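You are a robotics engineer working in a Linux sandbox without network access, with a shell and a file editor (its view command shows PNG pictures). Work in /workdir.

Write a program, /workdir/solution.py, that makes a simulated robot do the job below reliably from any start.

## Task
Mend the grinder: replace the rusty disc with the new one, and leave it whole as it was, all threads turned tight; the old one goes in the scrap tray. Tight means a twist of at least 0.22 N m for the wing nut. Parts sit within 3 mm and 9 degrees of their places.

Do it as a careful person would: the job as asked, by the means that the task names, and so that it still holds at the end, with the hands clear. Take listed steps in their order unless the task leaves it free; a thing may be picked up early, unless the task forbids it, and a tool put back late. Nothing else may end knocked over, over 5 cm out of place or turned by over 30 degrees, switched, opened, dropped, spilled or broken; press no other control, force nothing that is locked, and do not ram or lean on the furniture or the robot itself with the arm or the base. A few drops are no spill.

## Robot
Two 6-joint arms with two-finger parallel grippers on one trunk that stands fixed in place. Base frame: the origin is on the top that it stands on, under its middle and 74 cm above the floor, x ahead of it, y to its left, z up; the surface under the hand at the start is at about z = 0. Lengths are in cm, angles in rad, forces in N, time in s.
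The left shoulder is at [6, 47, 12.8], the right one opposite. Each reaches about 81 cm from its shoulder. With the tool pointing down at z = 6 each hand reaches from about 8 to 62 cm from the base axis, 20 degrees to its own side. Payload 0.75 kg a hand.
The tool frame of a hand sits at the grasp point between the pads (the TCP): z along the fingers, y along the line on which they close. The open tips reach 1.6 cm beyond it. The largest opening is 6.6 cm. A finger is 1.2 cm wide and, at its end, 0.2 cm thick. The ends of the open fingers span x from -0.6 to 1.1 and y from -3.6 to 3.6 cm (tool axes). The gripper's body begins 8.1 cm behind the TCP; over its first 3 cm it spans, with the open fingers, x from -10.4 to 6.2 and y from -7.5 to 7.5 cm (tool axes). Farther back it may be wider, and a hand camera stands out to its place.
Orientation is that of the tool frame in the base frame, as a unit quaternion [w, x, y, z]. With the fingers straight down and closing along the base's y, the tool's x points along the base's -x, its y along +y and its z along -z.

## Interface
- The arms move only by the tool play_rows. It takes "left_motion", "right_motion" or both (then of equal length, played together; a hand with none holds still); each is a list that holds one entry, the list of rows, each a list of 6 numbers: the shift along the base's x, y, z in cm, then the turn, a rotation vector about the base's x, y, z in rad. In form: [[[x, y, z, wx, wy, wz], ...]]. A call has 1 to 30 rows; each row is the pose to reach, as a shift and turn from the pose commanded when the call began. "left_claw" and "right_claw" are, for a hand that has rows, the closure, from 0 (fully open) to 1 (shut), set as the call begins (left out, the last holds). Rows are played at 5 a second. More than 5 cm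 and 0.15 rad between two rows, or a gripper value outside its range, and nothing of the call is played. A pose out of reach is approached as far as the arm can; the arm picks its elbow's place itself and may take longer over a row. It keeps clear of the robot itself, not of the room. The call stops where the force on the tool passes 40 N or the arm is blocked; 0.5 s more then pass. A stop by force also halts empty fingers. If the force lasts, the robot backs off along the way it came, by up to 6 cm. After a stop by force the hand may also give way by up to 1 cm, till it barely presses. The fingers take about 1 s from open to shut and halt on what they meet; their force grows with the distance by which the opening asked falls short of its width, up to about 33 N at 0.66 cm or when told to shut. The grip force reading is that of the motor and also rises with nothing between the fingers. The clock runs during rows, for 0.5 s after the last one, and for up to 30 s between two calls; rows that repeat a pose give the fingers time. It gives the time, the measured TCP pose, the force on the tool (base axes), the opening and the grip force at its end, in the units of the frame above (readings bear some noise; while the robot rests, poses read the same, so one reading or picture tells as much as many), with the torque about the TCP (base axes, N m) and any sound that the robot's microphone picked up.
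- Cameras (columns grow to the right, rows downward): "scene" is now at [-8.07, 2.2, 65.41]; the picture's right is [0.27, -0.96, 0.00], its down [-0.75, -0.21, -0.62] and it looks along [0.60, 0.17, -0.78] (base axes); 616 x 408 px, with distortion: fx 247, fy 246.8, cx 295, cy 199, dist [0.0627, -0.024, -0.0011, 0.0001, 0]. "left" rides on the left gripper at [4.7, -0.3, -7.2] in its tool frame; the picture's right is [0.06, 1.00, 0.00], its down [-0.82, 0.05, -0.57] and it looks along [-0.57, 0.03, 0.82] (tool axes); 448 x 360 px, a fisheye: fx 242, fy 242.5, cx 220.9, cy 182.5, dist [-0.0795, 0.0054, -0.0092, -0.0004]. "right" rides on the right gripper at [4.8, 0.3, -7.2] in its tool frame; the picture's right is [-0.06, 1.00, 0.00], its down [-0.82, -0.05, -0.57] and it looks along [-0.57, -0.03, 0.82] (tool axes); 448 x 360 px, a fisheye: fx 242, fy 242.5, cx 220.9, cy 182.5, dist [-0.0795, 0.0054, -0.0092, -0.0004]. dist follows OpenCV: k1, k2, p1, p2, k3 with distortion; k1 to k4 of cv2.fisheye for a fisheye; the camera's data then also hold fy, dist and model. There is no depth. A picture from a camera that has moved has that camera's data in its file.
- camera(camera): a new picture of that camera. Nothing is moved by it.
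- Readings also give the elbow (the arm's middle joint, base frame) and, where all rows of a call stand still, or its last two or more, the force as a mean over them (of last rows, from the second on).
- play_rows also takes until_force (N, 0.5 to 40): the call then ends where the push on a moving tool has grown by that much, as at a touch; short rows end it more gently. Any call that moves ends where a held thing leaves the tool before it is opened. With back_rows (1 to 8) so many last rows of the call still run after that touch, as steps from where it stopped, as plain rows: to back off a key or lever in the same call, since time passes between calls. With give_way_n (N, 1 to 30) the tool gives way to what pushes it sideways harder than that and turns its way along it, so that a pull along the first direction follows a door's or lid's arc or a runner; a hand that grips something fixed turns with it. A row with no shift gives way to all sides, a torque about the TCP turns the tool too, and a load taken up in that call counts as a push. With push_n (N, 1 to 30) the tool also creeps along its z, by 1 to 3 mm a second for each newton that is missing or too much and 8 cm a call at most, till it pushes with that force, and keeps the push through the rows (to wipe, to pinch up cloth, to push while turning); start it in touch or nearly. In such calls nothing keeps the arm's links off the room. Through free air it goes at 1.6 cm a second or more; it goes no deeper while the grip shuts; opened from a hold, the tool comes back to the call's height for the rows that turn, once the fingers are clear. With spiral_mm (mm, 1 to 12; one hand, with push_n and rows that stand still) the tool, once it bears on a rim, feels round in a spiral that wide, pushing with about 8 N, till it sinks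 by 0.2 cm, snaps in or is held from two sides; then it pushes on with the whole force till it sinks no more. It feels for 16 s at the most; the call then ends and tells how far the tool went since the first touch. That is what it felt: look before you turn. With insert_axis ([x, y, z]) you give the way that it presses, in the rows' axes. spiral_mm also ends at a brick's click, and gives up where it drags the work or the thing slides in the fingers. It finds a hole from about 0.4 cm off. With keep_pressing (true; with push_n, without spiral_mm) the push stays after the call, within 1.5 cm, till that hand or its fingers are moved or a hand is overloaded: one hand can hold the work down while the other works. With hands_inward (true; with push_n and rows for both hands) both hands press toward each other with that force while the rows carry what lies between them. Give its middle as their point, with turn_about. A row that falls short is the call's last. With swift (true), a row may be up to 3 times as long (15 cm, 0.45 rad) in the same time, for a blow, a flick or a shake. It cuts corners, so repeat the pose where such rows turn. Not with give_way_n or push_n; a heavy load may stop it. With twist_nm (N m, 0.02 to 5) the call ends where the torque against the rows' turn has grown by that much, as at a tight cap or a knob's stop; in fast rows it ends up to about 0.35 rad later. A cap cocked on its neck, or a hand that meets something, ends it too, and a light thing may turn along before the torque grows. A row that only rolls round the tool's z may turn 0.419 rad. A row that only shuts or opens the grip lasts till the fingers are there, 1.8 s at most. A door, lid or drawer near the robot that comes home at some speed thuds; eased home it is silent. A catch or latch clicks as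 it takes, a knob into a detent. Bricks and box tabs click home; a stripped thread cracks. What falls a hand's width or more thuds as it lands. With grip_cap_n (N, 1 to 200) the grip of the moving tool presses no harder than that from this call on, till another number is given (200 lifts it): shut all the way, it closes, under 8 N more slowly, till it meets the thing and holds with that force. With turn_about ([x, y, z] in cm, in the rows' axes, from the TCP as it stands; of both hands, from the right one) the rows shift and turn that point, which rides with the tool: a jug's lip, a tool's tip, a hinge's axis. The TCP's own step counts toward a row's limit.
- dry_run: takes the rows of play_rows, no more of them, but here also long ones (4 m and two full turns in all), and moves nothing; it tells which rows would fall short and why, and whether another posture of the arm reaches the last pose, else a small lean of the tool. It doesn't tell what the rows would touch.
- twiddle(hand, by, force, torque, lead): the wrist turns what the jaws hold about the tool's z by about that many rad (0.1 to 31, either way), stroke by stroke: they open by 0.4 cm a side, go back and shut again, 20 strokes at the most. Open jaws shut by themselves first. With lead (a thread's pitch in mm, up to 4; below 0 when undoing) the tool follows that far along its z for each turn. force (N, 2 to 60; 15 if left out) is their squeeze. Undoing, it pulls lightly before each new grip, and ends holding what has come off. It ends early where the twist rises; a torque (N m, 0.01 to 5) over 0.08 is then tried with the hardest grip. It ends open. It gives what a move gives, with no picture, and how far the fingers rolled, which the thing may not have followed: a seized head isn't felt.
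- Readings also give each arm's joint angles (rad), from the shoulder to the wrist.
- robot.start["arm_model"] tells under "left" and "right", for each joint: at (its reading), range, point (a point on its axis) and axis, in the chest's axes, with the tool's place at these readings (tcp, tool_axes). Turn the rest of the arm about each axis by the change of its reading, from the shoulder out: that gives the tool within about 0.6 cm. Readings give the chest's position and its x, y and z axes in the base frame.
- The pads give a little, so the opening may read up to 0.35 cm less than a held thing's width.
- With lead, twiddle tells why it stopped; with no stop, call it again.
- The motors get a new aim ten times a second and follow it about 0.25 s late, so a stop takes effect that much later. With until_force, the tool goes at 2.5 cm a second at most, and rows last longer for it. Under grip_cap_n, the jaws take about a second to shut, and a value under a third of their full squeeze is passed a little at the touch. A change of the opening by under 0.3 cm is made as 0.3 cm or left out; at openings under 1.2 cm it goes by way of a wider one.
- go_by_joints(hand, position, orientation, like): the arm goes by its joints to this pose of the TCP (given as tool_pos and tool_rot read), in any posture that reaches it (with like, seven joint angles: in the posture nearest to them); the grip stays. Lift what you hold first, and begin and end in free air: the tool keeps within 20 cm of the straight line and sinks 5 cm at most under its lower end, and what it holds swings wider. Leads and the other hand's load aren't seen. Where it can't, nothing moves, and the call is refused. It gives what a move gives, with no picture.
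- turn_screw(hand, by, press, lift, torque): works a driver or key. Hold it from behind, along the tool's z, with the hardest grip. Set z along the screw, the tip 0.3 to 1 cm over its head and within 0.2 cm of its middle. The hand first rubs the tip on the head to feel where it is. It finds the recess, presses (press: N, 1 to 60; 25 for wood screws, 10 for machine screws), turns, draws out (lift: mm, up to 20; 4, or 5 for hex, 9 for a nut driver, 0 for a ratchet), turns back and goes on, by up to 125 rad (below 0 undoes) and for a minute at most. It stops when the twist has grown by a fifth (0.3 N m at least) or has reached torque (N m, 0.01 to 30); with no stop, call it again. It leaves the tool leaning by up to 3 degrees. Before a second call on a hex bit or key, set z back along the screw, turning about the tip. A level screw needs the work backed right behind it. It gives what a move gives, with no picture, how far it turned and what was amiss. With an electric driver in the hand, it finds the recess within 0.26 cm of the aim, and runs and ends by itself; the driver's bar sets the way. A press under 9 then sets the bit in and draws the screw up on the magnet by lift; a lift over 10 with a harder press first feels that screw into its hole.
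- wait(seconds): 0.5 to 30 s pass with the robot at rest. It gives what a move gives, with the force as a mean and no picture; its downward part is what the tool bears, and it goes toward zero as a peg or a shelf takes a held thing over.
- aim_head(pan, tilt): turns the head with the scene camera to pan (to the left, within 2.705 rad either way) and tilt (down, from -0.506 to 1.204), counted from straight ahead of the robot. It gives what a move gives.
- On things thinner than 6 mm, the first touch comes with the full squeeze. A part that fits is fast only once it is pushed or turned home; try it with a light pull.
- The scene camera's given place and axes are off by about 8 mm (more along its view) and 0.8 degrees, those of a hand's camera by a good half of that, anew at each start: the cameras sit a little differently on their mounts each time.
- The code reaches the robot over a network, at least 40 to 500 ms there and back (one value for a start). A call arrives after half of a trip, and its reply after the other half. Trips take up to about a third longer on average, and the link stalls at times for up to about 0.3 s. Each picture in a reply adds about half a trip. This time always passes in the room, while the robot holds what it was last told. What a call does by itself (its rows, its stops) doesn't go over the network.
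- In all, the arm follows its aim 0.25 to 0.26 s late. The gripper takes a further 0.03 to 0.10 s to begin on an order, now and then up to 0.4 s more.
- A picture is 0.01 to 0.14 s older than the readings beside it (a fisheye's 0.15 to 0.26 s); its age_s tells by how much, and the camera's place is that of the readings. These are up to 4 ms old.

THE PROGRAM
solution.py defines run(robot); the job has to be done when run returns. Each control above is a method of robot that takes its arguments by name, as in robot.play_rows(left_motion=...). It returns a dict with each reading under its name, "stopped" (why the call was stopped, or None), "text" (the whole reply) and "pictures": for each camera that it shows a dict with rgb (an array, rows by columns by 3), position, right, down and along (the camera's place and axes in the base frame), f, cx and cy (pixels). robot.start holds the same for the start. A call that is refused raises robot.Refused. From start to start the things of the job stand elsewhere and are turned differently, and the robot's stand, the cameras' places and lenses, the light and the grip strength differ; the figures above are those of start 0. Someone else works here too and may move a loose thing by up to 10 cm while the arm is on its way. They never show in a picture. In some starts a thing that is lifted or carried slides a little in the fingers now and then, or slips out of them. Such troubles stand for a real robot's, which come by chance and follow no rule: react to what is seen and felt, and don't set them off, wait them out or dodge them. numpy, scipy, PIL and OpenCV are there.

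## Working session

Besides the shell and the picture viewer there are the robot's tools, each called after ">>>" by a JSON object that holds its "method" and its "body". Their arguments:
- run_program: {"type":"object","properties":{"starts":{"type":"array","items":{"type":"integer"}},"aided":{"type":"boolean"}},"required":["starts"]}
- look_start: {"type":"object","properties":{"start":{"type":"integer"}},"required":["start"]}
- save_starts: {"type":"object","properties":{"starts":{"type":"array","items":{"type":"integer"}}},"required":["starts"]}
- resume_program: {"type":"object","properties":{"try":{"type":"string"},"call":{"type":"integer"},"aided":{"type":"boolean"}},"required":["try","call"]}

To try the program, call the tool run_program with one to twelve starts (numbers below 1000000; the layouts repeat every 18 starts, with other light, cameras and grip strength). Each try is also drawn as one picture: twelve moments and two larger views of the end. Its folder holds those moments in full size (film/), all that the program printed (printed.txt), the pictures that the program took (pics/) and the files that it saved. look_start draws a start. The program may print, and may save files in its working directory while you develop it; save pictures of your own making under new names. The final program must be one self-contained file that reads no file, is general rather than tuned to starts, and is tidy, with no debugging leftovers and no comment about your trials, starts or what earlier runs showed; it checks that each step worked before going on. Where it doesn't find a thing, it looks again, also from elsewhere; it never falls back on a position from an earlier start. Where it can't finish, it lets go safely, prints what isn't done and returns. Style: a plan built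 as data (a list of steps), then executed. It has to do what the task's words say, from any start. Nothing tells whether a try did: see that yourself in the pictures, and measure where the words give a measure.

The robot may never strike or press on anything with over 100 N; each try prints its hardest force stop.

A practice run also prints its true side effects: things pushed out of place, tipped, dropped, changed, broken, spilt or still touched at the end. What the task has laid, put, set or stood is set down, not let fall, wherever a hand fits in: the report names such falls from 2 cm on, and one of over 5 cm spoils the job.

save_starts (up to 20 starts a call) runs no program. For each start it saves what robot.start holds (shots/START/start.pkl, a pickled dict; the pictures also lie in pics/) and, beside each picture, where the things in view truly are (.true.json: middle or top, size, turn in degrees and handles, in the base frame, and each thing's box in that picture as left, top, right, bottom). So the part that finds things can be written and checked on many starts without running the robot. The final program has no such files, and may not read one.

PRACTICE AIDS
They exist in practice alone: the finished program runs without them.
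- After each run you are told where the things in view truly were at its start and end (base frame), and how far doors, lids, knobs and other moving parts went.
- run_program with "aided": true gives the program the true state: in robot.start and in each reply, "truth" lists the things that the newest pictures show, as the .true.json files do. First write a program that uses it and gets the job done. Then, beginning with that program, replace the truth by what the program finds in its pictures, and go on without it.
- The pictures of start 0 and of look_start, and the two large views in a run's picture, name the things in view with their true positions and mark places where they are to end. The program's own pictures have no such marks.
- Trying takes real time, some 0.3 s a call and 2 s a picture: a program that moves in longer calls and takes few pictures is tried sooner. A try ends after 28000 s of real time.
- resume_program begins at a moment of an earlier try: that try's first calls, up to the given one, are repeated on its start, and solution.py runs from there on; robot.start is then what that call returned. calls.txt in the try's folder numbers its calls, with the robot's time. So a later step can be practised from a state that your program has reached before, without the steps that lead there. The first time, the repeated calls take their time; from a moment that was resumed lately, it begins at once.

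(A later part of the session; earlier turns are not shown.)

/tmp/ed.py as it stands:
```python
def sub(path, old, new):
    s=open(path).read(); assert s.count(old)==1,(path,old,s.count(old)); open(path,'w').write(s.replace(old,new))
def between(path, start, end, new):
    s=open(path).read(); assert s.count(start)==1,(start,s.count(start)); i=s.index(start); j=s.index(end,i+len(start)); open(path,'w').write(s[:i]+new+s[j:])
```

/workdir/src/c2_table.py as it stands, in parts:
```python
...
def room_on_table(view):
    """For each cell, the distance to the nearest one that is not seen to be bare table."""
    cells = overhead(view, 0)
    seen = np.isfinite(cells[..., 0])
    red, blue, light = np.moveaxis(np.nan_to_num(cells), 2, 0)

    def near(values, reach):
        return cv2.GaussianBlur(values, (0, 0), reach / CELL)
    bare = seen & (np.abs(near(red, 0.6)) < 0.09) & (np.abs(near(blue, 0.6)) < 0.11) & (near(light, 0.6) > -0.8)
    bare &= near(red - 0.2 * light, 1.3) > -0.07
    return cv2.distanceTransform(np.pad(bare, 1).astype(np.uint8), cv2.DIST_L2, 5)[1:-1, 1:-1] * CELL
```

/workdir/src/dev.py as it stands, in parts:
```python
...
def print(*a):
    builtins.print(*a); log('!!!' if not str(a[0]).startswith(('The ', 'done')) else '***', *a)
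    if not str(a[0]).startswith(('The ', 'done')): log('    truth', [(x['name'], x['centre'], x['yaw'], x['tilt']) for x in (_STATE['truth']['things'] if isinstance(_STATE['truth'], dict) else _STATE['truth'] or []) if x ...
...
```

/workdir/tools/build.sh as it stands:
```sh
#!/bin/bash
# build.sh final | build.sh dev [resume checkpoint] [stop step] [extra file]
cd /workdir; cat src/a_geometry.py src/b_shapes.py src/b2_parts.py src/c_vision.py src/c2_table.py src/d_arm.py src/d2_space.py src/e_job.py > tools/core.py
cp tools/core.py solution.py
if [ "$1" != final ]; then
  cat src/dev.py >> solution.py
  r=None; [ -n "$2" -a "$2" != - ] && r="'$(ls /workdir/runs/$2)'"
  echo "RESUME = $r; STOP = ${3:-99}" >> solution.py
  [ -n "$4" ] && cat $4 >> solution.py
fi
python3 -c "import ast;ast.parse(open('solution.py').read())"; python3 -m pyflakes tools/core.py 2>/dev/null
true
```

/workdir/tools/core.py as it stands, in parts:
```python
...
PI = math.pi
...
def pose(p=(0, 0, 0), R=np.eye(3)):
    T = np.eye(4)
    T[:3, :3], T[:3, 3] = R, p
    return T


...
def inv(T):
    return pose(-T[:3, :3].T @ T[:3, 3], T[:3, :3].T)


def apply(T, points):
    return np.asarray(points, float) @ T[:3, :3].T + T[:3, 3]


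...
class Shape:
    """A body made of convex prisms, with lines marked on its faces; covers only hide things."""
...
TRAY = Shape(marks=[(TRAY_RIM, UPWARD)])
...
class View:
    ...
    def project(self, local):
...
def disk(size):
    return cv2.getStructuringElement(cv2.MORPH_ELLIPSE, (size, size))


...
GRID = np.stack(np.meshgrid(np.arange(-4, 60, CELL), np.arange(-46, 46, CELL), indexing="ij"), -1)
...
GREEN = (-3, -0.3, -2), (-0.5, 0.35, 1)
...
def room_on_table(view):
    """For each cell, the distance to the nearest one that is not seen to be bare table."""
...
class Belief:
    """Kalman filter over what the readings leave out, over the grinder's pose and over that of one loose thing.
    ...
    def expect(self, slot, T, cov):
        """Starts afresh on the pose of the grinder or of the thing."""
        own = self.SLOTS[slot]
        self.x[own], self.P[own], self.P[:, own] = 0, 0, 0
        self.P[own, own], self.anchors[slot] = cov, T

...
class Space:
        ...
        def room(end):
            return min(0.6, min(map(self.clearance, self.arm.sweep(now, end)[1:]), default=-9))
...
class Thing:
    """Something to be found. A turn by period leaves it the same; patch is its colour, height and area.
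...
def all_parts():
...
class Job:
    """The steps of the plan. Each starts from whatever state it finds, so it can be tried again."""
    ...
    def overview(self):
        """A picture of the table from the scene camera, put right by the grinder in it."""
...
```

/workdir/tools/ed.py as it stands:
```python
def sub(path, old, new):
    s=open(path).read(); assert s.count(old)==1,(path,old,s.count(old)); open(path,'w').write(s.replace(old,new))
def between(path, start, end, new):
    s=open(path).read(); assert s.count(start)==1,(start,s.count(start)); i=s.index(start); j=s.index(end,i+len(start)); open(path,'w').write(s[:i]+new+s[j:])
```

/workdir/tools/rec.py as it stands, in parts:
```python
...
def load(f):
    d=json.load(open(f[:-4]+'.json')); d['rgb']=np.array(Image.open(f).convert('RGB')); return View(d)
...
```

>>> {"method": "resume_program", "body": {"try": "042_start56", "call": 182, "aided": true}}

```text
start 56: the program ran to its end; ended at 3441 s after 1035 calls; force stops 0; side effects: none; picture: runs/046_start56/film.png
truly, at the start (base frame, cm): new disc middle [28.3, -20.7, 1.9], turned 169.0 degrees; brass collar middle [22.8, 1.0, 14.7], turned -90.0 degrees; red yoke middle [22.8, 1.0, 16.8], turned -90.0 degrees; wing nut middle [22.8, 7.2, 17.3], turned -90.0 degrees; wing nut middle [22.8, -5.2, 17.3], turned -90.0 degrees; rusty disc middle [22.8, 1.0, 13.2], turned -90.0 degrees; mill scrap top [36.0, 30.2, 0.4], turned -55.0 degrees; masa grinder middle [20.0, 1.0, 8.6], turned -90.0 degrees; spares board middle [34.8, -21.2, 0.5], turned -104.0 degrees; scrap tray middle [36.0, 30.2, 1.1], turned -55.0 degrees; masa grinder leaflet middle [59.6, 41.3, 13.3], turned -90.0 degrees
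truly, at the end (base frame, cm): new disc middle [28.3, -22.5, 1.9], turned 169.0 degrees; brass collar middle [10.7, -16.4, 0.5], turned 20.0 degrees; red yoke middle [15.7, 17.1, 1.5], turned 0.0 degrees; wing nut middle [29.7, 16.2, 1.0], turned 179.0 degrees; wing nut middle [19.0, -17.7, 1.0], turned 0.0 degrees; rusty disc middle [17.8, 27.1, 1.0], turned -89.0 degrees; mill scrap top [36.0, 30.2, 0.4], turned -55.0 degrees; scrap tray middle [36.0, 30.2, 1.1], turned -55.0 degrees; spares board middle [34.7, -23.0, 0.5], turned -104.0 degrees; masa grinder middle [20.0, 1.0, 8.6], turned -90.0 degrees; masa grinder leaflet middle [59.6, 41.3, 13.3], turned -90.0 degrees; pink t-shirt middle [58.6, -37.6, 3.3], its own corners (two of the hem, then the upper outer ends) [[49.3, -39.8, 0.6], [57.9, -41.7, 0.2], [66.4, -44.7, 0.2], [54.7, -28.3, 0.1]], the middle of its top edge [67.5, -34.1, 1.5], 22% lying open
fetch_part left nut: the left arm was stopped: stopped in row 7 (left hand): the held thing left the tool; the commanded pose is now the measured one
RESULT 257 left nut [([22.5, 17.8, 0.7], -16.0, 90)] -> True [([16.7, 17.0, 1.0], 180.0, 0)] 162
fetch_part right nut: the jaws could not get round the right nut where it lay
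fetch_part right nut: the jaws could not get round the right nut where it lay
fetch_part right nut: the right nut did not come up with the jaws
RESULT 393 right nut [([24.7, -9.0, 0.7], 137.0, 90)] -> True [([29.2, -13.1, 1.0], 10.0, 0)] 375
fetch_part left nut: the jaws could not get round the left nut where it lay
RESULT 488 left nut [([25.6, 11.1, 0.6], 100.0, 114)] -> True [([30.7, 15.2, 1.0], 158.0, 0)] 258
fetch_part right nut: something holds the right arm back
fetch_part right nut: something holds the right arm back
fetch_part right nut: the right nut does not lie as it was put
fetch_part right nut: the right nut does not lie as it was put
RESULT 659 right nut [([11.3, -9.2, 0.7], 87.0, 90)] -> True [([30.8, -12.4, 1.0], -156.0, 0)] 294
lay_aside left nut: the left arm was stopped: stopped in row 12 (left hand): the held thing left the tool; the commanded pose is now the measured one
RESULT 771 left nut [([14.9, 18.4, 0.6], -5.0, 114)] -> True [([16.8, 17.3, 1.0], 157.0, 0)] 327
fetch_part right nut: the right nut does not lie as it was put
RESULT 880 right nut [([7.4, -20.6, 0.6], -42.0, 114)] -> True [([19.0, -17.7, 1.0], 0.0, 0)] 236
fetch_part left nut: the jaws could not get round the left nut where it lay
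RESULT 1001 left nut [([28.5, 11.4, 0.7], -132.0, 90)] -> True [([29.7, 16.2, 1.0], 179.0, 0)] 378
RESULT 1063 red yoke [([21.6, 12.3, 1.5], 12.0, 0)] -> True [([15.7, 17.1, 1.5], 0.0, 0)] 123
RESULT 1104 brass collar [([10.0, -11.9, 0.5], -132.0, 0)] -> True [([36.7, -13.2, 0.5], -124.0, 0)] 65
RESULT 1150 brass collar [([18.9, -11.8, 0.5], -80.0, 0)] -> True [([10.7, -16.4, 0.5], 20.0, 0)] 73
RESULT 1217 rusty disc [([24.0, 13.1, 1.6], -41.0, 8)] -> True [([17.8, 27.1, 1.0], -89.0, 0)] 126
```

```bash
cd /workdir && L=runs/046_start56/log.txt; for n in $(grep -n "something holds" $L | cut -d: -f1); do sed -n "$((n-12)),$((n+1))p" $L | cut -c1-200; echo; done; python3 - <<'E'
import pickle
ev=pickle.load(open('/workdir/runs/046_start56/events.pkl','rb')); last=None
for e in ev:
    t=e.get('truth')
    if t:
        t=t['things'] if isinstance(t,dict) else t
        for x in t:
            if x['name']=='spares board':
                c=(x['centre'],x['yaw'])
                if c!=last: print(e['n'],c); last=c
E
```

```text
   fit NUT score 0.74 n 224 strain 0.3 step [0.00 0.00 0.01 -0.51 0.32 0.09] sd [0.02 0.04 0.11 0.73 0.60 0.42] [29.15 -13.09 0.01] lean 0.6 hd -80
> choose_grip  right nut 
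#492 t1368 play r n1 [0.00 0.00 0.00 0.00 0.00 0.00] {'grip_cap_n': 200, 'right_claw': 0.24} -> [29.04 -12.93 8.13] lean 0.1 hd 0 F [-0.59 -0.80 -0.92] Tz -0.01 op 4.96 gf 0.0  
> travel  
#493 t1370 play r n8 [0.16 -0.05 -3.13 -0.01 0.01 0.18]  -> [29.27 -13.17 4.94] lean 0.4 hd 10 F [-1.00 -1.40 -0.70] Tz 0.01 op 4.96 gf 0.1  
#494 camera right
   fit NUT score 0.71 n 282 strain 0.5 step [0.01 -0.05 -0.02 -0.30 -0.33 -0.36] sd [0.01 0.04 0.07 0.61 0.45 0.27] [29.11 -13.11 -0.01] lean 0.6 hd -80
#495 t1374 play r n8 [-0.05 0.08 -1.84 -0.00 0.00 -0.00] {'until_force': 20} -> [29.22 -13.15 3.13] lean 0.4 hd 10 F [0.10 -0.20 -0.70] Tz 0.01 op 4.96 gf 0.0  
#496 camera right
   fit NUT score 0.68 n 326 strain 0.9 step [0.01 0.00 0.01 -0.04 -0.64 -0.24] sd [0.01 0.03 0.05 0.46 0.36 0.22] [29.14 -13.10 -0.00] lean 0.8 hd -80
#497 t1378 play r n7 [0.01 0.07 -1.20 -0.01 0.00 -0.00] {'until_force': 20} -> [29.30 -13.11 2.52] lean 0.2 hd 10 F [-1.30 -2.00 9.70] Tz -0.07 op 4.99 gf 1.2  
#498 t1380 play r n6 [0.01 0.05 -0.17 -0.00 0.00 -0.00] {'until_force': 20} -> [29.38 -13.04 2.48] lean 0.2 hd 9 F [-1.50 -3.60 12.30] Tz -0.11 op 5.0 gf 1.1  
!!! fetch_part right nut: something holds the right arm back
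    truth [('wing nut', [30.7, 15.2, 1.0], 158.0, 0), ('wing nut', [29.2, -13.1, 1.0], 10.0, 0)]

   fit NUT score 0.74 n 228 strain 1.0 step [0.00 -0.00 -0.02 -1.12 -0.09 -0.18] sd [0.02 0.04 0.11 0.72 0.61 0.43] [29.15 -13.11 -0.02] lean 1.1 hd -80
> choose_grip  right nut 
#503 t1391 play r n1 [0.00 0.00 0.00 0.00 0.00 0.00] {'grip_cap_n': 200, 'right_claw': 0.24} -> [29.12 -13.04 7.88] lean 0.1 hd 46 F [0.76 1.34 -0.02] Tz -0.02 op 4.96 gf 0.1  
> travel  
#504 t1394 play r n12 [0.08 0.04 -3.08 0.02 0.01 -0.63]  -> [29.19 -13.02 4.76] lean 1.0 hd 10 F [-0.20 -1.20 -0.80] Tz -0.03 op 4.96 gf 0.0  
#505 camera right
   fit NUT score 0.72 n 281 strain 0.5 step [-0.00 -0.05 0.04 -0.26 0.05 -0.56] sd [0.01 0.04 0.07 0.59 0.46 0.27] [29.12 -13.11 0.01] lean 0.9 hd -81
#506 t1398 play r n8 [-0.05 -0.02 -1.77 0.00 0.00 -0.01] {'until_force': 20} -> [29.17 -13.19 2.93] lean 0.7 hd 9 F [0.50 -0.60 -1.00] Tz -0.03 op 4.96 gf 0.0  
#507 t1400 play r n5 [0.01 0.03 0.06 -0.00 0.00 -0.00] {'until_force': 20} -> [29.16 -13.18 3.09] lean 1.0 hd 9 F [-1.20 -1.00 -0.80] Tz 0.04 op 4.96 gf 0.0  
#508 camera right
   fit NUT score 0.68 n 321 strain 0.3 step [-0.00 0.00 0.00 -0.01 -0.38 0.14] sd [0.01 0.03 0.05 0.46 0.39 0.22] [29.14 -13.10 -0.02] lean 0.8 hd -81
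#509 t1404 play r n7 [0.02 0.05 -1.22 0.00 -0.00 0.00] {'until_force': 20} -> [29.29 -13.00 2.51] lean 0.4 hd 9 F [-0.90 -0.80 11.20] Tz -0.04 op 5.0 gf 1.1  
!!! fetch_part right nut: something holds the right arm back
    truth [('wing nut', [30.7, 15.2, 1.0], 158.0, 0), ('wing nut', [29.2, -13.1, 1.0], 10.0, 0)]

183 ([34.8, -21.2, 0.5], -104.0)
316 ([34.8, -21.1, 0.5], -104.0)
318 ([34.8, -21.2, 0.5], -104.0)
319 ([34.7, -21.3, 0.5], -104.0)
320 ([34.7, -21.5, 0.5], -104.0)
322 ([34.7, -21.5, 0.5], -103.0)
324 ([34.6, -21.5, 0.5], -103.0)
387 ([34.7, -21.6, 0.5], -104.0)
498 ([34.7, -21.5, 0.5], -104.0)
509 ([34.8, -21.5, 0.5], -104.0)
653 ([34.7, -23.0, 0.5], -104.0)
```

```bash
cd /workdir && grep -n "< free_spot" runs/046_start56/log.txt | cut -c1-70 | tr '\n' ';'; python3 - <<'E'
import sys, json, glob, time
sys.path.insert(0,'tools')
from rec import *
tiles=[]
for s in (56,49,50,51,52,53,54,55):
    d=f'runs/041_start{s}'
    view=load(d+'/pics/005_scene.png')
    tr=json.load(open(f'shots/{s%18}/pics/000_scene.true.json')); tr=tr['things'] if isinstance(tr,dict) else tr
    job=Job.__new__(Job); job.parts={p.name:p for p in all_parts()}; job.belief=Belief(); job.leaflets=Shape()
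    job.tray=Thing("scrap tray", TRAY, PI / 2, (GREEN, 1.2, 225), 0.01)
    job.belief.expect('grinder',pose((22.8,1,0)),np.eye(6)); job.scene=lambda: view
    v=job.overview(); room=room_on_table(v)
    local=apply(inv(v.T),np.pad(GRID,((0,0),(0,0),(0,1))))
    im=cv2.remap(v.rgb,v.project(local).astype(np.float32),None,cv2.INTER_LINEAR)
    for lev,c in((0.1,(255,0,0)),(2.5,(0,255,0))):
        cs,_=cv2.findContours((room>lev).astype(np.uint8),cv2.RETR_LIST,cv2.CHAIN_APPROX_NONE); cv2.drawContours(im,cs,-1,c,1)
    tiles.append(im[::-1,::-1][20:230])
    if s==56: print([x for x in tr if 'board' in x['name']])
Image.fromarray(np.vstack([np.hstack(tiles[:4]),np.hstack(tiles[4:])])).save('view/room.png')
E
```

```text
89:< free_spot [11.00 15.00 0.00] lean 0.0 hd -0 [([22.4, 18.0, 1.6], ;129:< free_spot [17.00 17.00 0.00] lean 0.0 hd -0 [([21.6, 18.6, 3.1],;386:< free_spot [9.00 -15.00 0.00] lean 0.0 hd -0 [([16.7, 17.0, 1.0],;436:< free_spot [29.00 -13.00 0.00] lean 0.0 hd -0 [([16.7, 17.0, 1.0];602:< free_spot [11.00 15.00 0.00] lean 0.0 hd -0 [([21.6, 13.0, 1.8],;649:< free_spot [31.00 15.00 0.00] lean 0.0 hd -0 [([11.2, 15.1, 3.1],;771:< free_spot [20.00 -17.00 0.00] lean 0.0 hd -0 [([30.7, 15.2, 1.0];868:< free_spot [9.00 -23.00 0.00] lean 0.0 hd -0 [([30.7, 15.2, 1.0],;932:< free_spot [20.00 -17.00 0.00] lean 0.0 hd -0 [([30.7, 15.2, 1.0];999:< free_spot [9.00 -15.00 0.00] lean 0.0 hd -0 [([30.7, 15.2, 1.0],;1041:< free_spot [31.00 -12.00 0.00] lean 0.0 hd -0 [([30.7, 15.2, 1.0;1240:< free_spot [27.00 19.00 0.00] lean 0.0 hd -0 [([15.0, 18.4, 1.7];1286:< free_spot [22.00 17.00 0.00] lean 0.0 hd -0 [([26.5, 18.8, 3.1];1324:< free_spot [17.00 17.00 0.00] lean 0.0 hd -0 [([22.1, 17.0, 3.1];1442:< free_spot [19.00 -18.00 0.00] lean 0.0 hd -0 [([16.8, 17.3, 1.0;1513:<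 free_spot [29.00 -13.00 0.00] lean 0.0 hd -0 [([16.8, 17.3, 1.0;1557:< free_spot [19.00 -18.00 0.00] lean 0.0 hd -0 [([16.8, 17.3, 1.0;1826:< free_spot [11.00 15.00 0.00] lean 0.0 hd -0 [([26.3, 15.4, 1.3];1873:< free_spot [30.00 16.00 0.00] lean 0.0 hd -0 [([10.2, 14.7, 3.2];1949:< free_spot [13.00 19.00 0.00] lean 0.0 hd -0 [([21.6, 12.4, 2.1];2009:< free_spot [16.00 17.00 0.00] lean 0.0 hd -0 [([12.8, 19.4, 4.4];2087:< free_spot [37.00 -13.00 0.00] lean 0.0 hd -0 [([10.1, -11.8, 2.;2176:< free_spot [11.00 -16.00 0.00] lean 0.0 hd -0 [([18.9, -11.7, 2.;2266:< free_spot [18.00 27.00 0.00] lean 0.0 hd -0 [([23.8, 13.4, 2.2];2308:< free_spot [18.00 27.00 0.00] lean 0.0 hd -0 [([17.7, 27.4, 5.0];[{'name': 'spares board', 'centre': [34.8, -21.2, 0.5], 'size': [13.0, 13.0, 0.9], 'yaw': -104.0, 'tilt': 0, 'foot_top_z': [0.0, 0.9], 'box': [352, 177, 407, 228]}]
```

View /workdir/view/room.png

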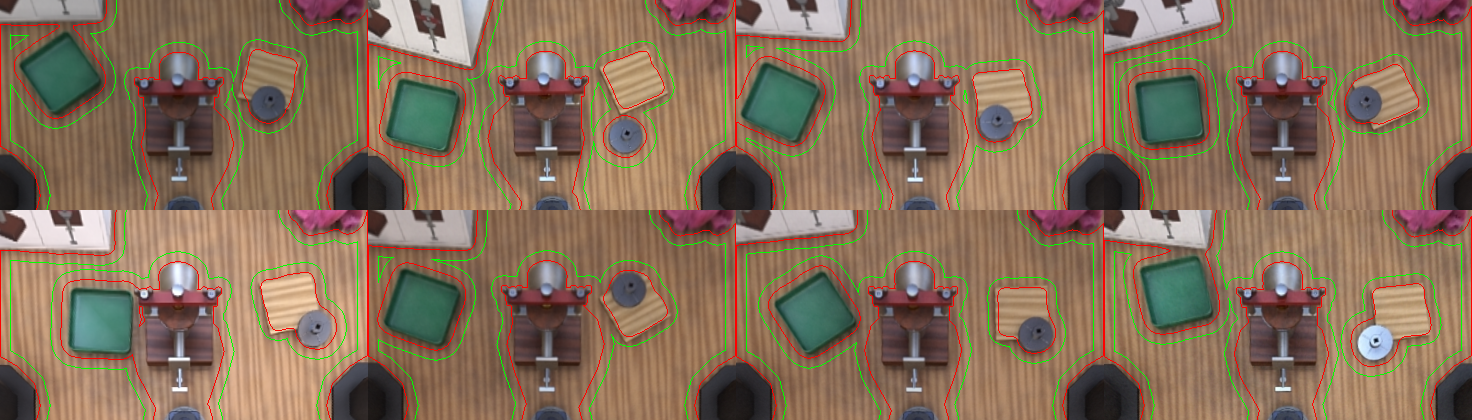

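```bash
cd /workdir && python3 - <<'E'
import sys; sys.path.insert(0,'tools')
from ed import *
sub('src/c2_table.py','''    bare &= near(red - 0.2 * light, 1.3) > -0.07
''','''    paler_wood = near(np.maximum(red - 0.2 * light, -0.15), 1.3) < -0.07
    bare &= cv2.dilate(paler_wood.astype(np.uint8), disk(13)) == 0
''')
E
tools/build.sh final; cat > tools/roommap.py <<'E'
import sys, json, glob, time
sys.path.insert(0,'tools')
from rec import *
tiles=[]
for s in range(49,61):
    d=f'runs/041_start{s}'
    view=load(d+'/pics/005_scene.png')
    job=Job.__new__(Job); job.parts={p.name:p for p in all_parts()}; job.belief=Belief(); job.leaflets=Shape()
    job.tray=Thing("scrap tray", TRAY, PI / 2, (GREEN, 1.2, 225), 0.01)
    job.belief.expect('grinder',pose((22.8,1,0)),np.eye(6)); job.scene=lambda: view
    v=job.overview(); room=room_on_table(v)
    local=apply(inv(v.T),np.pad(GRID,((0,0),(0,0),(0,1))))
    im=cv2.remap(v.rgb,v.project(local).astype(np.float32),None,cv2.INTER_LINEAR)
    for lev,c in((0.1,(255,0,0)),(2.5,(0,255,0))):
        cs,_=cv2.findContours((room>lev).astype(np.uint8),cv2.RETR_LIST,cv2.CHAIN_APPROX_NONE); cv2.drawContours(im,cs,-1,c,1)
    tiles.append(im[::-1,::-1][20:230])
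Image.fromarray(np.vstack([np.hstack(tiles[k:k+4]) for k in (0,4,8)])).save('view/room.png')
E
python3 tools/roommap.py
```

```text
(no output)
```

View /workdir/view/room.png

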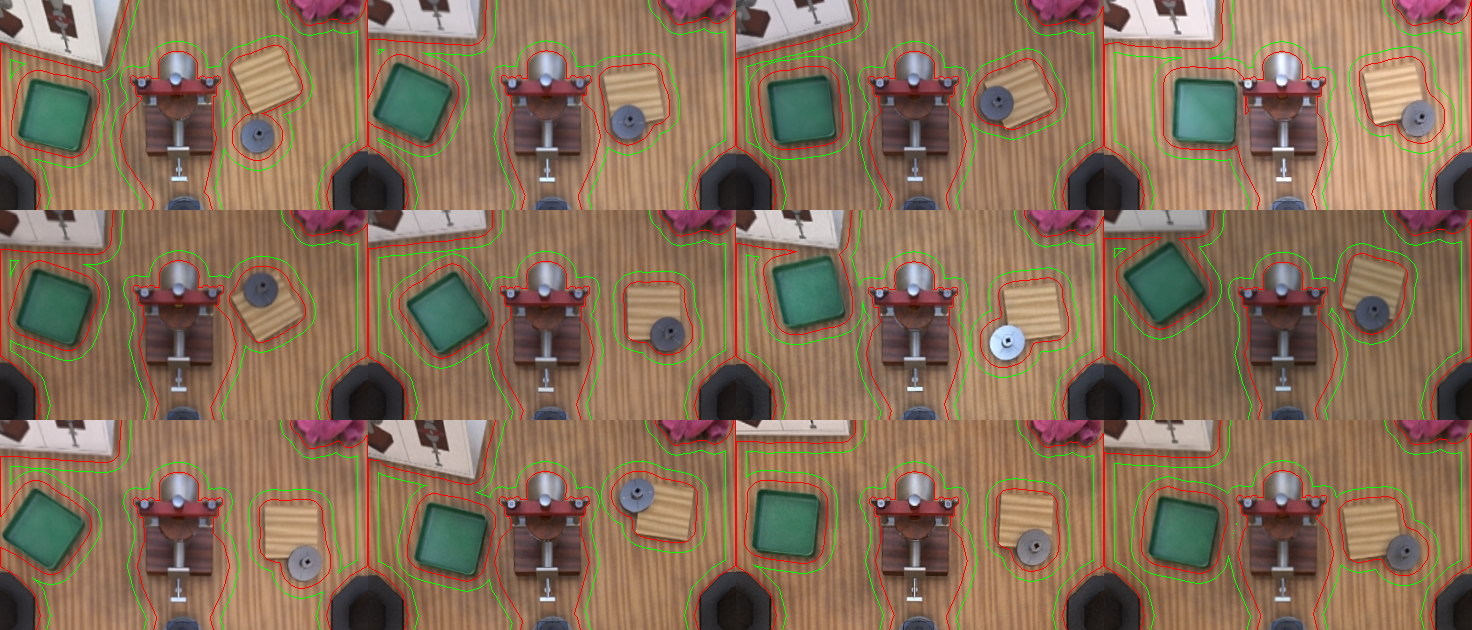

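```bash
cd /workdir && tools/build.sh final && python3 tools/lint.py | grep -v "^shadow"; cp solution.py keep/v6a.py; rm -rf keep/src_v6a; cp -r src keep/src_v6a
```

```text
unused top ['run']
unused def run
1761 lines
```

>>> {"method": "run_program", "body": {"starts": [61,62,63,64,65,66,67,68,69,70,71,72]}}

```text
start 61: the program ran to its end; ended at 1051 s after 533 calls; force stops 0; side effects: none; picture: runs/047_start61/film.png
truly, at the start (base frame, cm): new disc middle [33.4, -32.1, 1.0], turned -132.0 degrees; brass collar middle [22.8, 1.0, 14.7], turned -90.0 degrees; red yoke middle [22.8, 1.0, 16.8], turned -90.0 degrees; wing nut middle [22.8, 7.2, 17.3], turned -90.0 degrees; wing nut middle [22.8, -5.2, 17.3], turned -90.0 degrees; rusty disc middle [22.8, 1.0, 13.2], turned -90.0 degrees; mill scrap top [25.5, 23.8, 0.4], turned -78.0 degrees; masa grinder middle [20.0, 1.0, 8.6], turned -90.0 degrees; spares board middle [26.4, -18.9, 0.5], turned -116.0 degrees; scrap tray middle [25.5, 23.8, 1.1], turned -78.0 degrees; masa grinder leaflet middle [52.7, 39.4, 13.3], turned -91.0 degrees
truly, at the end (base frame, cm): new disc middle [22.8, 1.0, 13.2], turned 0.0 degrees; brass collar middle [22.9, 1.0, 14.7], turned -112.0 degrees; red yoke middle [22.9, 0.9, 16.8], turned -90.0 degrees; wing nut middle [22.8, 7.2, 17.3], turned 62.0 degrees; wing nut middle [22.8, -5.2, 17.3], turned -166.0 degrees; rusty disc middle [25.6, 23.9, 1.4], turned -1.0 degrees; mill scrap top [25.5, 23.8, 0.4], turned -78.0 degrees; scrap tray middle [25.5, 23.8, 1.1], turned -78.0 degrees; spares board middle [26.4, -18.9, 0.5], turned -116.0 degrees; masa grinder leaflet middle [52.7, 39.4, 13.3], turned -91.0 degrees; masa grinder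 middle [20.0, 1.0, 8.6], turned -90.0 degrees; pink t-shirt middle [58.6, -37.6, 3.3], its own corners (two of the hem, then the upper outer ends) [[49.3, -39.8, 0.6], [57.9, -41.7, 0.2], [66.4, -44.7, 0.2], [54.7, -28.3, 0.1]], the middle of its top edge [67.5, -34.1, 1.5], 22% lying open
The left nut is tight at 0.33 N m.
The right nut is tight at 0.36 N m.
The grinder is mended.

start 62: the program ran to its end; ended at 1234 s after 539 calls; force stops 0; side effects: none; picture: runs/047_start62/film.png
truly, at the start (base frame, cm): new disc middle [29.4, -32.4, 1.9], turned 79.0 degrees; brass collar middle [22.8, 1.0, 14.7], turned -90.0 degrees; red yoke middle [22.8, 1.0, 16.8], turned -90.0 degrees; wing nut middle [22.8, 7.2, 17.3], turned -90.0 degrees; wing nut middle [22.8, -5.2, 17.3], turned -90.0 degrees; rusty disc middle [22.8, 1.0, 13.2], turned -90.0 degrees; mill scrap top [26.4, 29.6, 0.4], turned -69.0 degrees; masa grinder middle [20.0, 1.0, 8.6], turned -90.0 degrees; spares board middle [31.3, -24.7, 0.5], turned -67.0 degrees; scrap tray middle [26.4, 29.6, 1.1], turned -69.0 degrees; masa grinder leaflet middle [53.0, 37.7, 13.3], turned -97.0 degrees
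truly, at the end (base frame, cm): new disc middle [22.8, 1.0, 13.2], turned -179.0 degrees; brass collar middle [22.8, 0.9, 14.7], turned -82.0 degrees; red yoke middle [22.7, 1.1, 16.8], turned -90.0 degrees; wing nut middle [22.8, 7.2, 17.3], turned 40.0 degrees; wing nut middle [22.8, -5.2, 17.3], turned -151.0 degrees; rusty disc middle [26.4, 29.7, 1.4], turned 0.0 degrees; mill scrap top [26.4, 29.6, 0.4], turned -69.0 degrees; scrap tray middle [26.4, 29.6, 1.1], turned -69.0 degrees; spares board middle [31.3, -24.7, 0.5], turned -67.0 degrees; masa grinder leaflet middle [53.0, 37.7, 13.3], turned -97.0 degrees; masa grinder middle [20.0, 1.0, 8.6], turned -90.0 degrees; pink t-shirt middle [58.6, -37.6, 3.3], its own corners (two of the hem, then the upper outer ends) [[49.3, -39.8, 0.6], [57.9, -41.7, 0.2], [66.4, -44.7, 0.2], [54.7, -28.3, 0.1]], the middle of its top edge [67.5, -34.1, 1.5], 22% lying open
lay_aside brass collar: the right arm was stopped: stopped in row 9 (right hand): the held thing left the tool; the commanded pose is now the measured one
The left nut is tight at 0.38 N m.
The right nut is tight at 0.34 N m.
The grinder is mended.

start 63: the program ran to its end; ended at 1155 s after 537 calls; force stops 0; side effects: none; picture: runs/047_start63/film.png
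truly, at the start (base frame, cm): new disc middle [35.0, -28.9, 1.9], turned -103.0 degrees; brass collar middle [22.8, 1.0, 14.7], turned -90.0 degrees; red yoke middle [22.8, 1.0, 16.8], turned -90.0 degrees; wing nut middle [22.8, 7.2, 17.3], turned -90.0 degrees; wing nut middle [22.8, -5.2, 17.3], turned -90.0 degrees; rusty disc middle [22.8, 1.0, 13.2], turned -90.0 degrees; mill scrap top [27.2, 32.2, 0.4], turned -82.0 degrees; masa grinder middle [20.0, 1.0, 8.6], turned -90.0 degrees; spares board middle [29.2, -23.2, 0.5], turned -94.0 degrees; scrap tray middle [27.2, 32.2, 1.1], turned -82.0 degrees; masa grinder leaflet middle [53.8, 39.6, 13.3], turned -93.0 degrees
truly, at the end (base frame, cm): new disc middle [22.8, 1.0, 13.2], turned 1.0 degrees; brass collar middle [22.9, 1.0, 14.7], turned -90.0 degrees; red yoke middle [22.8, 0.9, 16.8], turned -90.0 degrees; wing nut middle [22.8, 7.2, 17.3], turned 67.0 degrees; wing nut middle [22.8, -5.2, 17.3], turned -159.0 degrees; rusty disc middle [27.2, 32.4, 1.4], turned 0.0 degrees; mill scrap top [27.2, 32.2, 0.4], turned -82.0 degrees; scrap tray middle [27.2, 32.2, 1.1], turned -82.0 degrees; spares board middle [29.2, -23.2, 0.5], turned -94.0 degrees; masa grinder leaflet middle [53.8, 39.6, 13.3], turned -93.0 degrees; masa grinder middle [20.0, 1.0, 8.6], turned -90.0 degrees; pink t-shirt middle [58.6, -37.6, 3.3], its own corners (two of the hem, then the upper outer ends) [[49.3, -39.8, 0.6], [57.9, -41.7, 0.2], [66.4, -44.7, 0.2], [54.7, -28.3, 0.1]], the middle of its top edge [67.5, -34.1, 1.5], 22% lying open
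The left nut is tight at 0.36 N m.
The right nut is tight at 0.34 N m.
The grinder is mended.

start 64: the program ran to its end; ended at 1282 s after 531 calls; force stops 0; side effects: none; picture: runs/047_start64/film.png
truly, at the start (base frame, cm): new disc middle [31.2, -28.2, 1.9], turned 124.0 degrees; brass collar middle [22.8, 1.0, 14.7], turned -90.0 degrees; red yoke middle [22.8, 1.0, 16.8], turned -90.0 degrees; wing nut middle [22.8, 7.2, 17.3], turned -90.0 degrees; wing nut middle [22.8, -5.2, 17.3], turned -90.0 degrees; rusty disc middle [22.8, 1.0, 13.2], turned -90.0 degrees; mill scrap top [25.3, 29.1, 0.4], turned -120.0 degrees; masa grinder middle [20.0, 1.0, 8.6], turned -90.0 degrees; spares board middle [30.5, -21.4, 0.5], turned -107.0 degrees; scrap tray middle [25.3, 29.1, 1.1], turned -120.0 degrees; masa grinder leaflet middle [52.5, 39.6, 13.3], turned -80.0 degrees
truly, at the end (base frame, cm): new disc middle [22.8, 1.0, 13.2], turned 180.0 degrees; brass collar middle [22.8, 1.0, 14.7], turned -90.0 degrees; red yoke middle [22.8, 1.1, 16.8], turned -90.0 degrees; wing nut middle [22.8, 7.2, 17.3], turned -120.0 degrees; wing nut middle [22.8, -5.2, 17.3], turned -162.0 degrees; rusty disc middle [25.4, 29.3, 1.4], turned 0.0 degrees; mill scrap top [25.3, 29.1, 0.4], turned -120.0 degrees; scrap tray middle [25.3, 29.1, 1.1], turned -120.0 degrees; spares board middle [30.5, -21.4, 0.5], turned -107.0 degrees; masa grinder leaflet middle [52.5, 39.6, 13.3], turned -80.0 degrees; masa grinder middle [20.0, 1.0, 8.6], turned -90.0 degrees; pink t-shirt middle [58.6, -37.6, 3.3], its own corners (two of the hem, then the upper outer ends) [[49.3, -39.8, 0.6], [57.9, -41.7, 0.2], [66.4, -44.7, 0.2], [54.7, -28.3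, 0.1]], the middle of its top edge [67.5, -34.1, 1.5], 22% lying open
The left nut is tight at 0.43 N m.
The right nut is tight at 0.39 N m.
The grinder is mended.

start 65: the program ran to its end; ended at 1532 s after 679 calls; force stops 0; side effects: none; picture: runs/047_start65/film.png
truly, at the start (base frame, cm): new disc middle [30.7, -32.4, 1.8], turned 4.0 degrees; brass collar middle [22.8, 1.0, 14.7], turned -90.0 degrees; red yoke middle [22.8, 1.0, 16.8], turned -90.0 degrees; wing nut middle [22.8, 7.2, 17.3], turned -90.0 degrees; wing nut middle [22.8, -5.2, 17.3], turned -90.0 degrees; rusty disc middle [22.8, 1.0, 13.2], turned -90.0 degrees; mill scrap top [25.0, 25.6, 0.4], turned -97.0 degrees; masa grinder middle [20.0, 1.0, 8.6], turned -90.0 degrees; spares board middle [25.1, -26.1, 0.5], turned -78.0 degrees; scrap tray middle [25.0, 25.6, 1.1], turned -97.0 degrees; masa grinder leaflet middle [52.9, 38.5, 13.3], turned -106.0 degrees
truly, at the end (base frame, cm): new disc middle [22.8, 1.0, 13.2], turned 91.0 degrees; brass collar middle [22.8, 0.9, 14.7], turned -84.0 degrees; red yoke middle [22.9, 0.9, 16.8], turned 90.0 degrees; wing nut middle [22.8, 7.2, 17.3], turned 71.0 degrees; wing nut middle [22.8, -5.2, 17.3], turned -157.0 degrees; rusty disc middle [26.0, 26.6, 1.4], turned 1.0 degrees; mill scrap top [25.1, 26.5, 0.4], turned -94.0 degrees; scrap tray middle [25.1, 26.5, 1.1], turned -94.0 degrees; spares board middle [25.1, -26.1, 0.5], turned -78.0 degrees; masa grinder leaflet middle [52.9, 38.5, 13.3], turned -106.0 degrees; masa grinder middle [20.0, 1.0, 8.6], turned -90.0 degrees; pink t-shirt middle [58.6, -37.6, 3.3], its own corners (two of the hem, then the upper outer ends) [[49.3, -39.8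, 0.6], [57.9, -41.7, 0.2], [66.4, -44.7, 0.2], [54.7, -28.3, 0.1]], the middle of its top edge [67.5, -34.1, 1.5], 22% lying open
lay_aside red yoke: the red yoke did not come up with the jaws
lay_aside red yoke: the left arm was stopped: stopped in row 7 (left hand): the held thing left the tool; the commanded pose is now the measured one
lay_aside red yoke: the left arm was stopped: stopped in row 5 (left hand): the held thing left the tool; the commanded pose is now the measured one
lay_aside red yoke: the left arm was stopped: stopped in row 6 (left hand): the held thing left the tool; the commanded pose is now the measured one
lay_aside red yoke: the red yoke is no longer where it was
lay_aside red yoke: the red yoke does not lie as it was put
fit red yoke: the red yoke does not lie as it was put
The left nut is tight at 0.33 N m.
The right nut is tight at 0.36 N m.
The grinder is mended.

start 66: the program ran to its end; ended at 1259 s after 541 calls; force stops 0; side effects: none; picture: runs/047_start66/film.png
truly, at the start (base frame, cm): new disc middle [34.6, -30.8, 1.9], turned 107.0 degrees; brass collar middle [22.8, 1.0, 14.7], turned -90.0 degrees; red yoke middle [22.8, 1.0, 16.8], turned -90.0 degrees; wing nut middle [22.8, 7.2, 17.3], turned -90.0 degrees; wing nut middle [22.8, -5.2, 17.3], turned -90.0 degrees; rusty disc middle [22.8, 1.0, 13.2], turned -90.0 degrees; mill scrap top [27.3, 31.2, 0.4], turned -106.0 degrees; masa grinder middle [20.0, 1.0, 8.6], turned -90.0 degrees; spares board middle [33.4, -26.0, 0.5], turned -119.0 degrees; scrap tray middle [27.3, 31.2, 1.1], turned -106.0 degrees
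truly, at the end (base frame, cm): new disc middle [22.8, 1.0, 13.2], turned 179.0 degrees; brass collar middle [22.9, 1.0, 14.7], turned -103.0 degrees; red yoke middle [22.8, 1.0, 16.8], turned -90.0 degrees; wing nut middle [22.8, 7.2, 17.3], turned 69.0 degrees; wing nut middle [22.8, -5.2, 17.3], turned 41.0 degrees; rusty disc middle [27.4, 31.2, 1.4], turned 0.0 degrees; mill scrap top [27.3, 31.2, 0.4], turned -106.0 degrees; scrap tray middle [27.3, 31.2, 1.1], turned -106.0 degrees; spares board middle [33.4, -26.0, 0.5], turned -119.0 degrees; masa grinder leaflet middle [58.0, 39.5, 13.3], turned -89.0 degrees; masa grinder middle [20.0, 1.0, 8.6], turned -90.0 degrees; pink t-shirt middle [58.6, -37.6, 3.3], its own corners (two of the hem, then the upper outer ends) [[49.3, -39.8, 0.6], [57.9, -41.7, 0.2], [66.4, -44.7, 0.2], [54.7, -28.3, 0.1]], the middle of its top edge [67.5, -34.1, 1.5], 22% lying open
The left nut is tight at 0.33 N m.
screw_on right nut: the right nut is no longer where it was
The right nut is tight at 0.40 N m.
The grinder is mended.

start 67: the program ran to its end; ended at 1144 s after 541 calls; force stops 0; side effects: none; picture: runs/047_start67/film.png
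truly, at the start (base frame, cm): new disc middle [20.4, -18.3, 1.0], turned 154.0 degrees; brass collar middle [22.8, 1.0, 14.7], turned -90.0 degrees; red yoke middle [22.8, 1.0, 16.8], turned -90.0 degrees; wing nut middle [22.8, 7.2, 17.3], turned -90.0 degrees; wing nut middle [22.8, -5.2, 17.3], turned -90.0 degrees; rusty disc middle [22.8, 1.0, 13.2], turned -90.0 degrees; mill scrap top [25.6, 31.2, 0.4], turned -104.0 degrees; masa grinder middle [20.0, 1.0, 8.6], turned -90.0 degrees; scrap tray middle [25.6, 31.2, 1.1], turned -104.0 degrees; spares board middle [34.2, -20.4, 0.5], turned -67.0 degrees; masa grinder leaflet middle [53.0, 37.6, 13.3], turned -105.0 degrees
truly, at the end (base frame, cm): new disc middle [22.8, 1.0, 13.2], turned -89.0 degrees; brass collar middle [22.9, 1.0, 14.7], turned -90.0 degrees; red yoke middle [22.9, 0.9, 16.8], turned -90.0 degrees; wing nut middle [22.8, 7.2, 17.3], turned 62.0 degrees; wing nut middle [22.8, -5.2, 17.3], turned -164.0 degrees; rusty disc middle [25.7, 31.4, 1.4], turned 0.0 degrees; mill scrap top [25.6, 31.2, 0.4], turned -104.0 degrees; scrap tray middle [25.6, 31.2, 1.1], turned -104.0 degrees; spares board middle [34.2, -20.4, 0.5], turned -67.0 degrees; masa grinder leaflet middle [53.0, 37.6, 13.3], turned -105.0 degrees; masa grinder middle [20.0, 1.0, 8.6], turned -90.0 degrees; pink t-shirt middle [58.6, -37.6, 3.3], its own corners (two of the hem, then the upper outer ends) [[49.3, -39.8, 0.6], [57.9, -41.7, 0.2], [66.4, -44.7, 0.2], [54.7, -28.3, 0.1]], the middle of its top edge [67.5, -34.1, 1.5], 22% lying open
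The left nut is tight at 0.39 N m.
The right nut is tight at 0.43 N m.
The grinder is mended.

start 68: the program ran to its end; ended at 1174 s after 528 calls; force stops 0; side effects: none; picture: runs/047_start68/film.png
truly, at the start (base frame, cm): new disc middle [23.6, -18.7, 1.9], turned 42.0 degrees; brass collar middle [22.8, 1.0, 14.7], turned -90.0 degrees; red yoke middle [22.8, 1.0, 16.8], turned -90.0 degrees; wing nut middle [22.8, 7.2, 17.3], turned -90.0 degrees; wing nut middle [22.8, -5.2, 17.3], turned -90.0 degrees; rusty disc middle [22.8, 1.0, 13.2], turned -90.0 degrees; mill scrap top [28.5, 34.0, 0.4], turned -114.0 degrees; masa grinder middle [20.0, 1.0, 8.6], turned -90.0 degrees; spares board middle [30.1, -20.2, 0.5], turned -80.0 degrees; scrap tray middle [28.5, 34.0, 1.1], turned -114.0 degrees; masa grinder leaflet middle [55.8, 38.8, 13.3], turned -94.0 degrees
truly, at the end (base frame, cm): new disc middle [22.8, 1.0, 13.2], turned 91.0 degrees; brass collar middle [22.8, 1.0, 14.7], turned -89.0 degrees; red yoke middle [22.7, 1.1, 16.8], turned -90.0 degrees; wing nut middle [22.8, 7.2, 17.3], turned 66.0 degrees; wing nut middle [22.8, -5.2, 17.3], turned -160.0 degrees; rusty disc middle [28.7, 34.0, 1.4], turned 4.0 degrees; mill scrap top [28.5, 34.0, 0.4], turned -114.0 degrees; scrap tray middle [28.5, 34.0, 1.1], turned -114.0 degrees; spares board middle [30.1, -20.2, 0.5], turned -80.0 degrees; masa grinder leaflet middle [55.8, 38.8, 13.3], turned -94.0 degrees; masa grinder middle [20.0, 1.0, 8.6], turned -90.0 degrees; pink t-shirt middle [58.6, -37.6, 3.3], its own corners (two of the hem, then the upper outer ends) [[49.3, -39.8, 0.6], [57.9, -41.7, 0.2], [66.4, -44.7, 0.2], [54.7, -28.3, 0.1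]], the middle of its top edge [67.5, -34.1, 1.5], 22% lying open
The left nut is tight at 0.34 N m.
The right nut is tight at 0.33 N m.
The grinder is mended.

start 69: the program ran to its end; ended at 1065 s after 531 calls; force stops 0; side effects: none; picture: runs/047_start69/film.png
truly, at the start (base frame, cm): new disc middle [28.3, -18.9, 1.9], turned -30.0 degrees; brass collar middle [22.8, 1.0, 14.7], turned -90.0 degrees; red yoke middle [22.8, 1.0, 16.8], turned -90.0 degrees; wing nut middle [22.8, 7.2, 17.3], turned -90.0 degrees; wing nut middle [22.8, -5.2, 17.3], turned -90.0 degrees; rusty disc middle [22.8, 1.0, 13.2], turned -90.0 degrees; mill scrap top [26.7, 28.7, 0.4], turned -83.0 degrees; masa grinder middle [20.0, 1.0, 8.6], turned -90.0 degrees; scrap tray middle [26.7, 28.7, 1.1], turned -83.0 degrees; spares board middle [30.6, -24.4, 0.5], turned -66.0 degrees; masa grinder leaflet middle [53.3, 39.2, 13.3], turned -75.0 degrees
truly, at the end (base frame, cm): new disc middle [22.8, 1.0, 13.2], turned 91.0 degrees; brass collar middle [22.8, 1.0, 14.7], turned -89.0 degrees; red yoke middle [22.8, 1.1, 16.8], turned -90.0 degrees; wing nut middle [22.8, 7.2, 17.3], turned 59.0 degrees; wing nut middle [22.8, -5.2, 17.3], turned -159.0 degrees; rusty disc middle [26.6, 28.9, 1.4], turned 0.0 degrees; mill scrap top [26.7, 28.7, 0.4], turned -83.0 degrees; scrap tray middle [26.7, 28.7, 1.1], turned -83.0 degrees; spares board middle [30.6, -24.4, 0.5], turned -66.0 degrees; masa grinder leaflet middle [53.3, 39.2, 13.3], turned -75.0 degrees; masa grinder middle [20.0, 1.0, 8.6], turned -90.0 degrees; pink t-shirt middle [58.6, -37.6, 3.3], its own corners (two of the hem, then the upper outer ends) [[49.3, -39.8, 0.6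], [57.9, -41.7, 0.2], [66.4, -44.7, 0.2], [54.7, -28.3, 0.1]], the middle of its top edge [67.5, -34.1, 1.5], 22% lying open
The left nut is tight at 0.42 N m.
The right nut is tight at 0.33 N m.
The grinder is mended.

start 70: the program ran to its end; ended at 1174 s after 537 calls; force stops 0; side effects: none; picture: runs/047_start70/film.png
truly, at the start (base frame, cm): new disc middle [24.3, -32.2, 1.7], turned -19.0 degrees; brass collar middle [22.8, 1.0, 14.7], turned -90.0 degrees; red yoke middle [22.8, 1.0, 16.8], turned -90.0 degrees; wing nut middle [22.8, 7.2, 17.3], turned -90.0 degrees; wing nut middle [22.8, -5.2, 17.3], turned -90.0 degrees; rusty disc middle [22.8, 1.0, 13.2], turned -90.0 degrees; mill scrap top [26.4, 20.0, 0.4], turned -93.0 degrees; masa grinder middle [20.0, 1.0, 8.6], turned -90.0 degrees; scrap tray middle [26.4, 20.0, 1.1], turned -93.0 degrees; spares board middle [31.0, -26.4, 0.5], turned -78.0 degrees; masa grinder leaflet middle [54.6, 38.7, 13.3], turned -92.0 degrees; pink t-shirt middle [58.6, -37.6, 3.3], its own corners (two of the hem, then the upper outer ends) [[49.3, -39.8, 0.6], [57.9, -41.7, 0.2], [66.4, -44.7, 0.2], [54.7, -28.3, 0.1]], the middle of its top edge [67.5, -34.1, 1.5], 22% lying open
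truly, at the end (base frame, cm): new disc middle [22.8, 1.0, 13.2], turned 91.0 degrees; brass collar middle [22.8, 0.9, 14.7], turned -90.0 degrees; red yoke middle [22.9, 0.9, 16.8], turned -90.0 degrees; wing nut middle [22.8, 7.2, 17.3], turned 64.0 degrees; wing nut middle [22.8, -5.2, 17.3], turned -160.0 degrees; rusty disc middle [27.5, 20.0, 1.4], turned 0.0 degrees; mill scrap top [26.4, 20.0, 0.4], turned -93.0 degrees; spares board middle [31.0, -26.4, 0.5], turned -78.0 degrees; scrap tray middle [26.4, 20.0, 1.1], turned -93.0 degrees; masa grinder leaflet middle [54.6, 38.7, 13.3], turned -92.0 degrees; masa grinder middle [20.0, 1.0, 8.6], turned -90.0 degrees; pink t-shirt middle [58.6, -37.6, 3.3], its own corners (two of the hem, then the upper outer ends) [[49.3, -39.8, 0.6], [57.9, -41.7, 0.2], [66.4, -44.7, 0.2], [54.7, -28.3, 0.1]], the middle of its top edge [67.5, -34.1, 1.5], 22% lying open
The left nut is tight at 0.40 N m.
The right nut is tight at 0.33 N m.
The grinder is mended.

start 71: the program ran to its end; ended at 1130 s after 542 calls; force stops 0; side effects: none; picture: runs/047_start71/film.png
truly, at the start (base frame, cm): new disc middle [34.2, -18.8, 1.9], turned -10.0 degrees; brass collar middle [22.8, 1.0, 14.7], turned -90.0 degrees; red yoke middle [22.8, 1.0, 16.8], turned -90.0 degrees; wing nut middle [22.8, 7.2, 17.3], turned -90.0 degrees; wing nut middle [22.8, -5.2, 17.3], turned -90.0 degrees; rusty disc middle [22.8, 1.0, 13.2], turned -90.0 degrees; mill scrap top [29.4, 31.6, 0.4], turned -108.0 degrees; masa grinder middle [20.0, 1.0, 8.6], turned -90.0 degrees; scrap tray middle [29.4, 31.6, 1.1], turned -108.0 degrees; spares board middle [30.5, -20.4, 0.5], turned -59.0 degrees; masa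 grinder leaflet middle [55.2, 40.7, 13.3], turned -92.0 degrees
truly, at the end (base frame, cm): new disc middle [22.8, 1.0, 13.2], turned 91.0 degrees; brass collar middle [22.8, 1.1, 14.7], turned -98.0 degrees; red yoke middle [22.8, 1.0, 16.8], turned -90.0 degrees; wing nut middle [22.8, 7.2, 17.3], turned 68.0 degrees; wing nut middle [22.8, -5.2, 17.3], turned -158.0 degrees; rusty disc middle [29.4, 31.7, 1.4], turned 1.0 degrees; mill scrap top [29.4, 31.6, 0.4], turned -108.0 degrees; scrap tray middle [29.4, 31.6, 1.1], turned -108.0 degrees; spares board middle [30.5, -20.4, 0.5], turned -59.0 degrees; masa grinder leaflet middle [55.2, 40.7, 13.3], turned -92.0 degrees; masa grinder middle [20.0, 1.0, 8.6], turned -90.0 degrees; pink t-shirt middle [58.6, -37.6, 3.3], its own corners (two of the hem, then the upper outer ends) [[49.3, -39.8, 0.6], [57.9, -41.7, 0.2], [66.4, -44.7, 0.2], [54.7, -28.3, 0.1]], the middle of its top edge [67.5, -34.1, 1.5], 22% lying open
lay_aside right nut: the right arm was stopped: stopped in row 7 (right hand): the held thing left the tool; the commanded pose is now the measured one
The left nut is tight at 0.33 N m.
The right nut is tight at 0.34 N m.
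The grinder is mended.

start 72: the program ran to its end; ended at 1055 s after 521 calls; force stops 0; side effects: none; picture: runs/047_start72/film.png
truly, at the start (base frame, cm): new disc middle [23.4, -28.4, 1.9], turned 97.0 degrees; brass collar middle [22.8, 1.0, 14.7], turned -90.0 degrees; red yoke middle [22.8, 1.0, 16.8], turned -90.0 degrees; wing nut middle [22.8, 7.2, 17.3], turned -90.0 degrees; wing nut middle [22.8, -5.2, 17.3], turned -90.0 degrees; rusty disc middle [22.8, 1.0, 13.2], turned -90.0 degrees; mill scrap top [28.2, 25.4, 0.4], turned -57.0 degrees; masa grinder middle [20.0, 1.0, 8.6], turned -90.0 degrees; scrap tray middle [28.2, 25.4, 1.1], turned -57.0 degrees; spares board middle [28.9, -25.1, 0.5], turned -88.0 degrees
truly, at the end (base frame, cm): new disc middle [22.8, 1.0, 13.2], turned -180.0 degrees; brass collar middle [22.8, 0.9, 14.7], turned -88.0 degrees; red yoke middle [22.8, 1.0, 16.8], turned -90.0 degrees; wing nut middle [22.8, 7.2, 17.3], turned -127.0 degrees; wing nut middle [22.8, -5.2, 17.3], turned -163.0 degrees; rusty disc middle [28.1, 25.9, 1.4], turned 1.0 degrees; mill scrap top [28.2, 25.4, 0.4], turned -57.0 degrees; scrap tray middle [28.2, 25.4, 1.1], turned -57.0 degrees; spares board middle [28.9, -25.1, 0.5], turned -88.0 degrees; masa grinder leaflet middle [56.8, 38.2, 13.3], turned -83.0 degrees; masa grinder middle [20.0, 1.0, 8.6], turned -90.0 degrees; pink t-shirt middle [58.6, -37.6, 3.3], its own corners (two of the hem, then the upper outer ends) [[49.3, -39.8, 0.6], [57.9, -41.7, 0.2], [66.4, -44.7, 0.2], [54.7, -28.3, 0.1]], the middle of its top edge [67.5, -34.1, 1.5], 22% lying open
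The left nut is tight at 0.39 N m.
The right nut is tight at 0.35 N m.
The grinder is mended.
```

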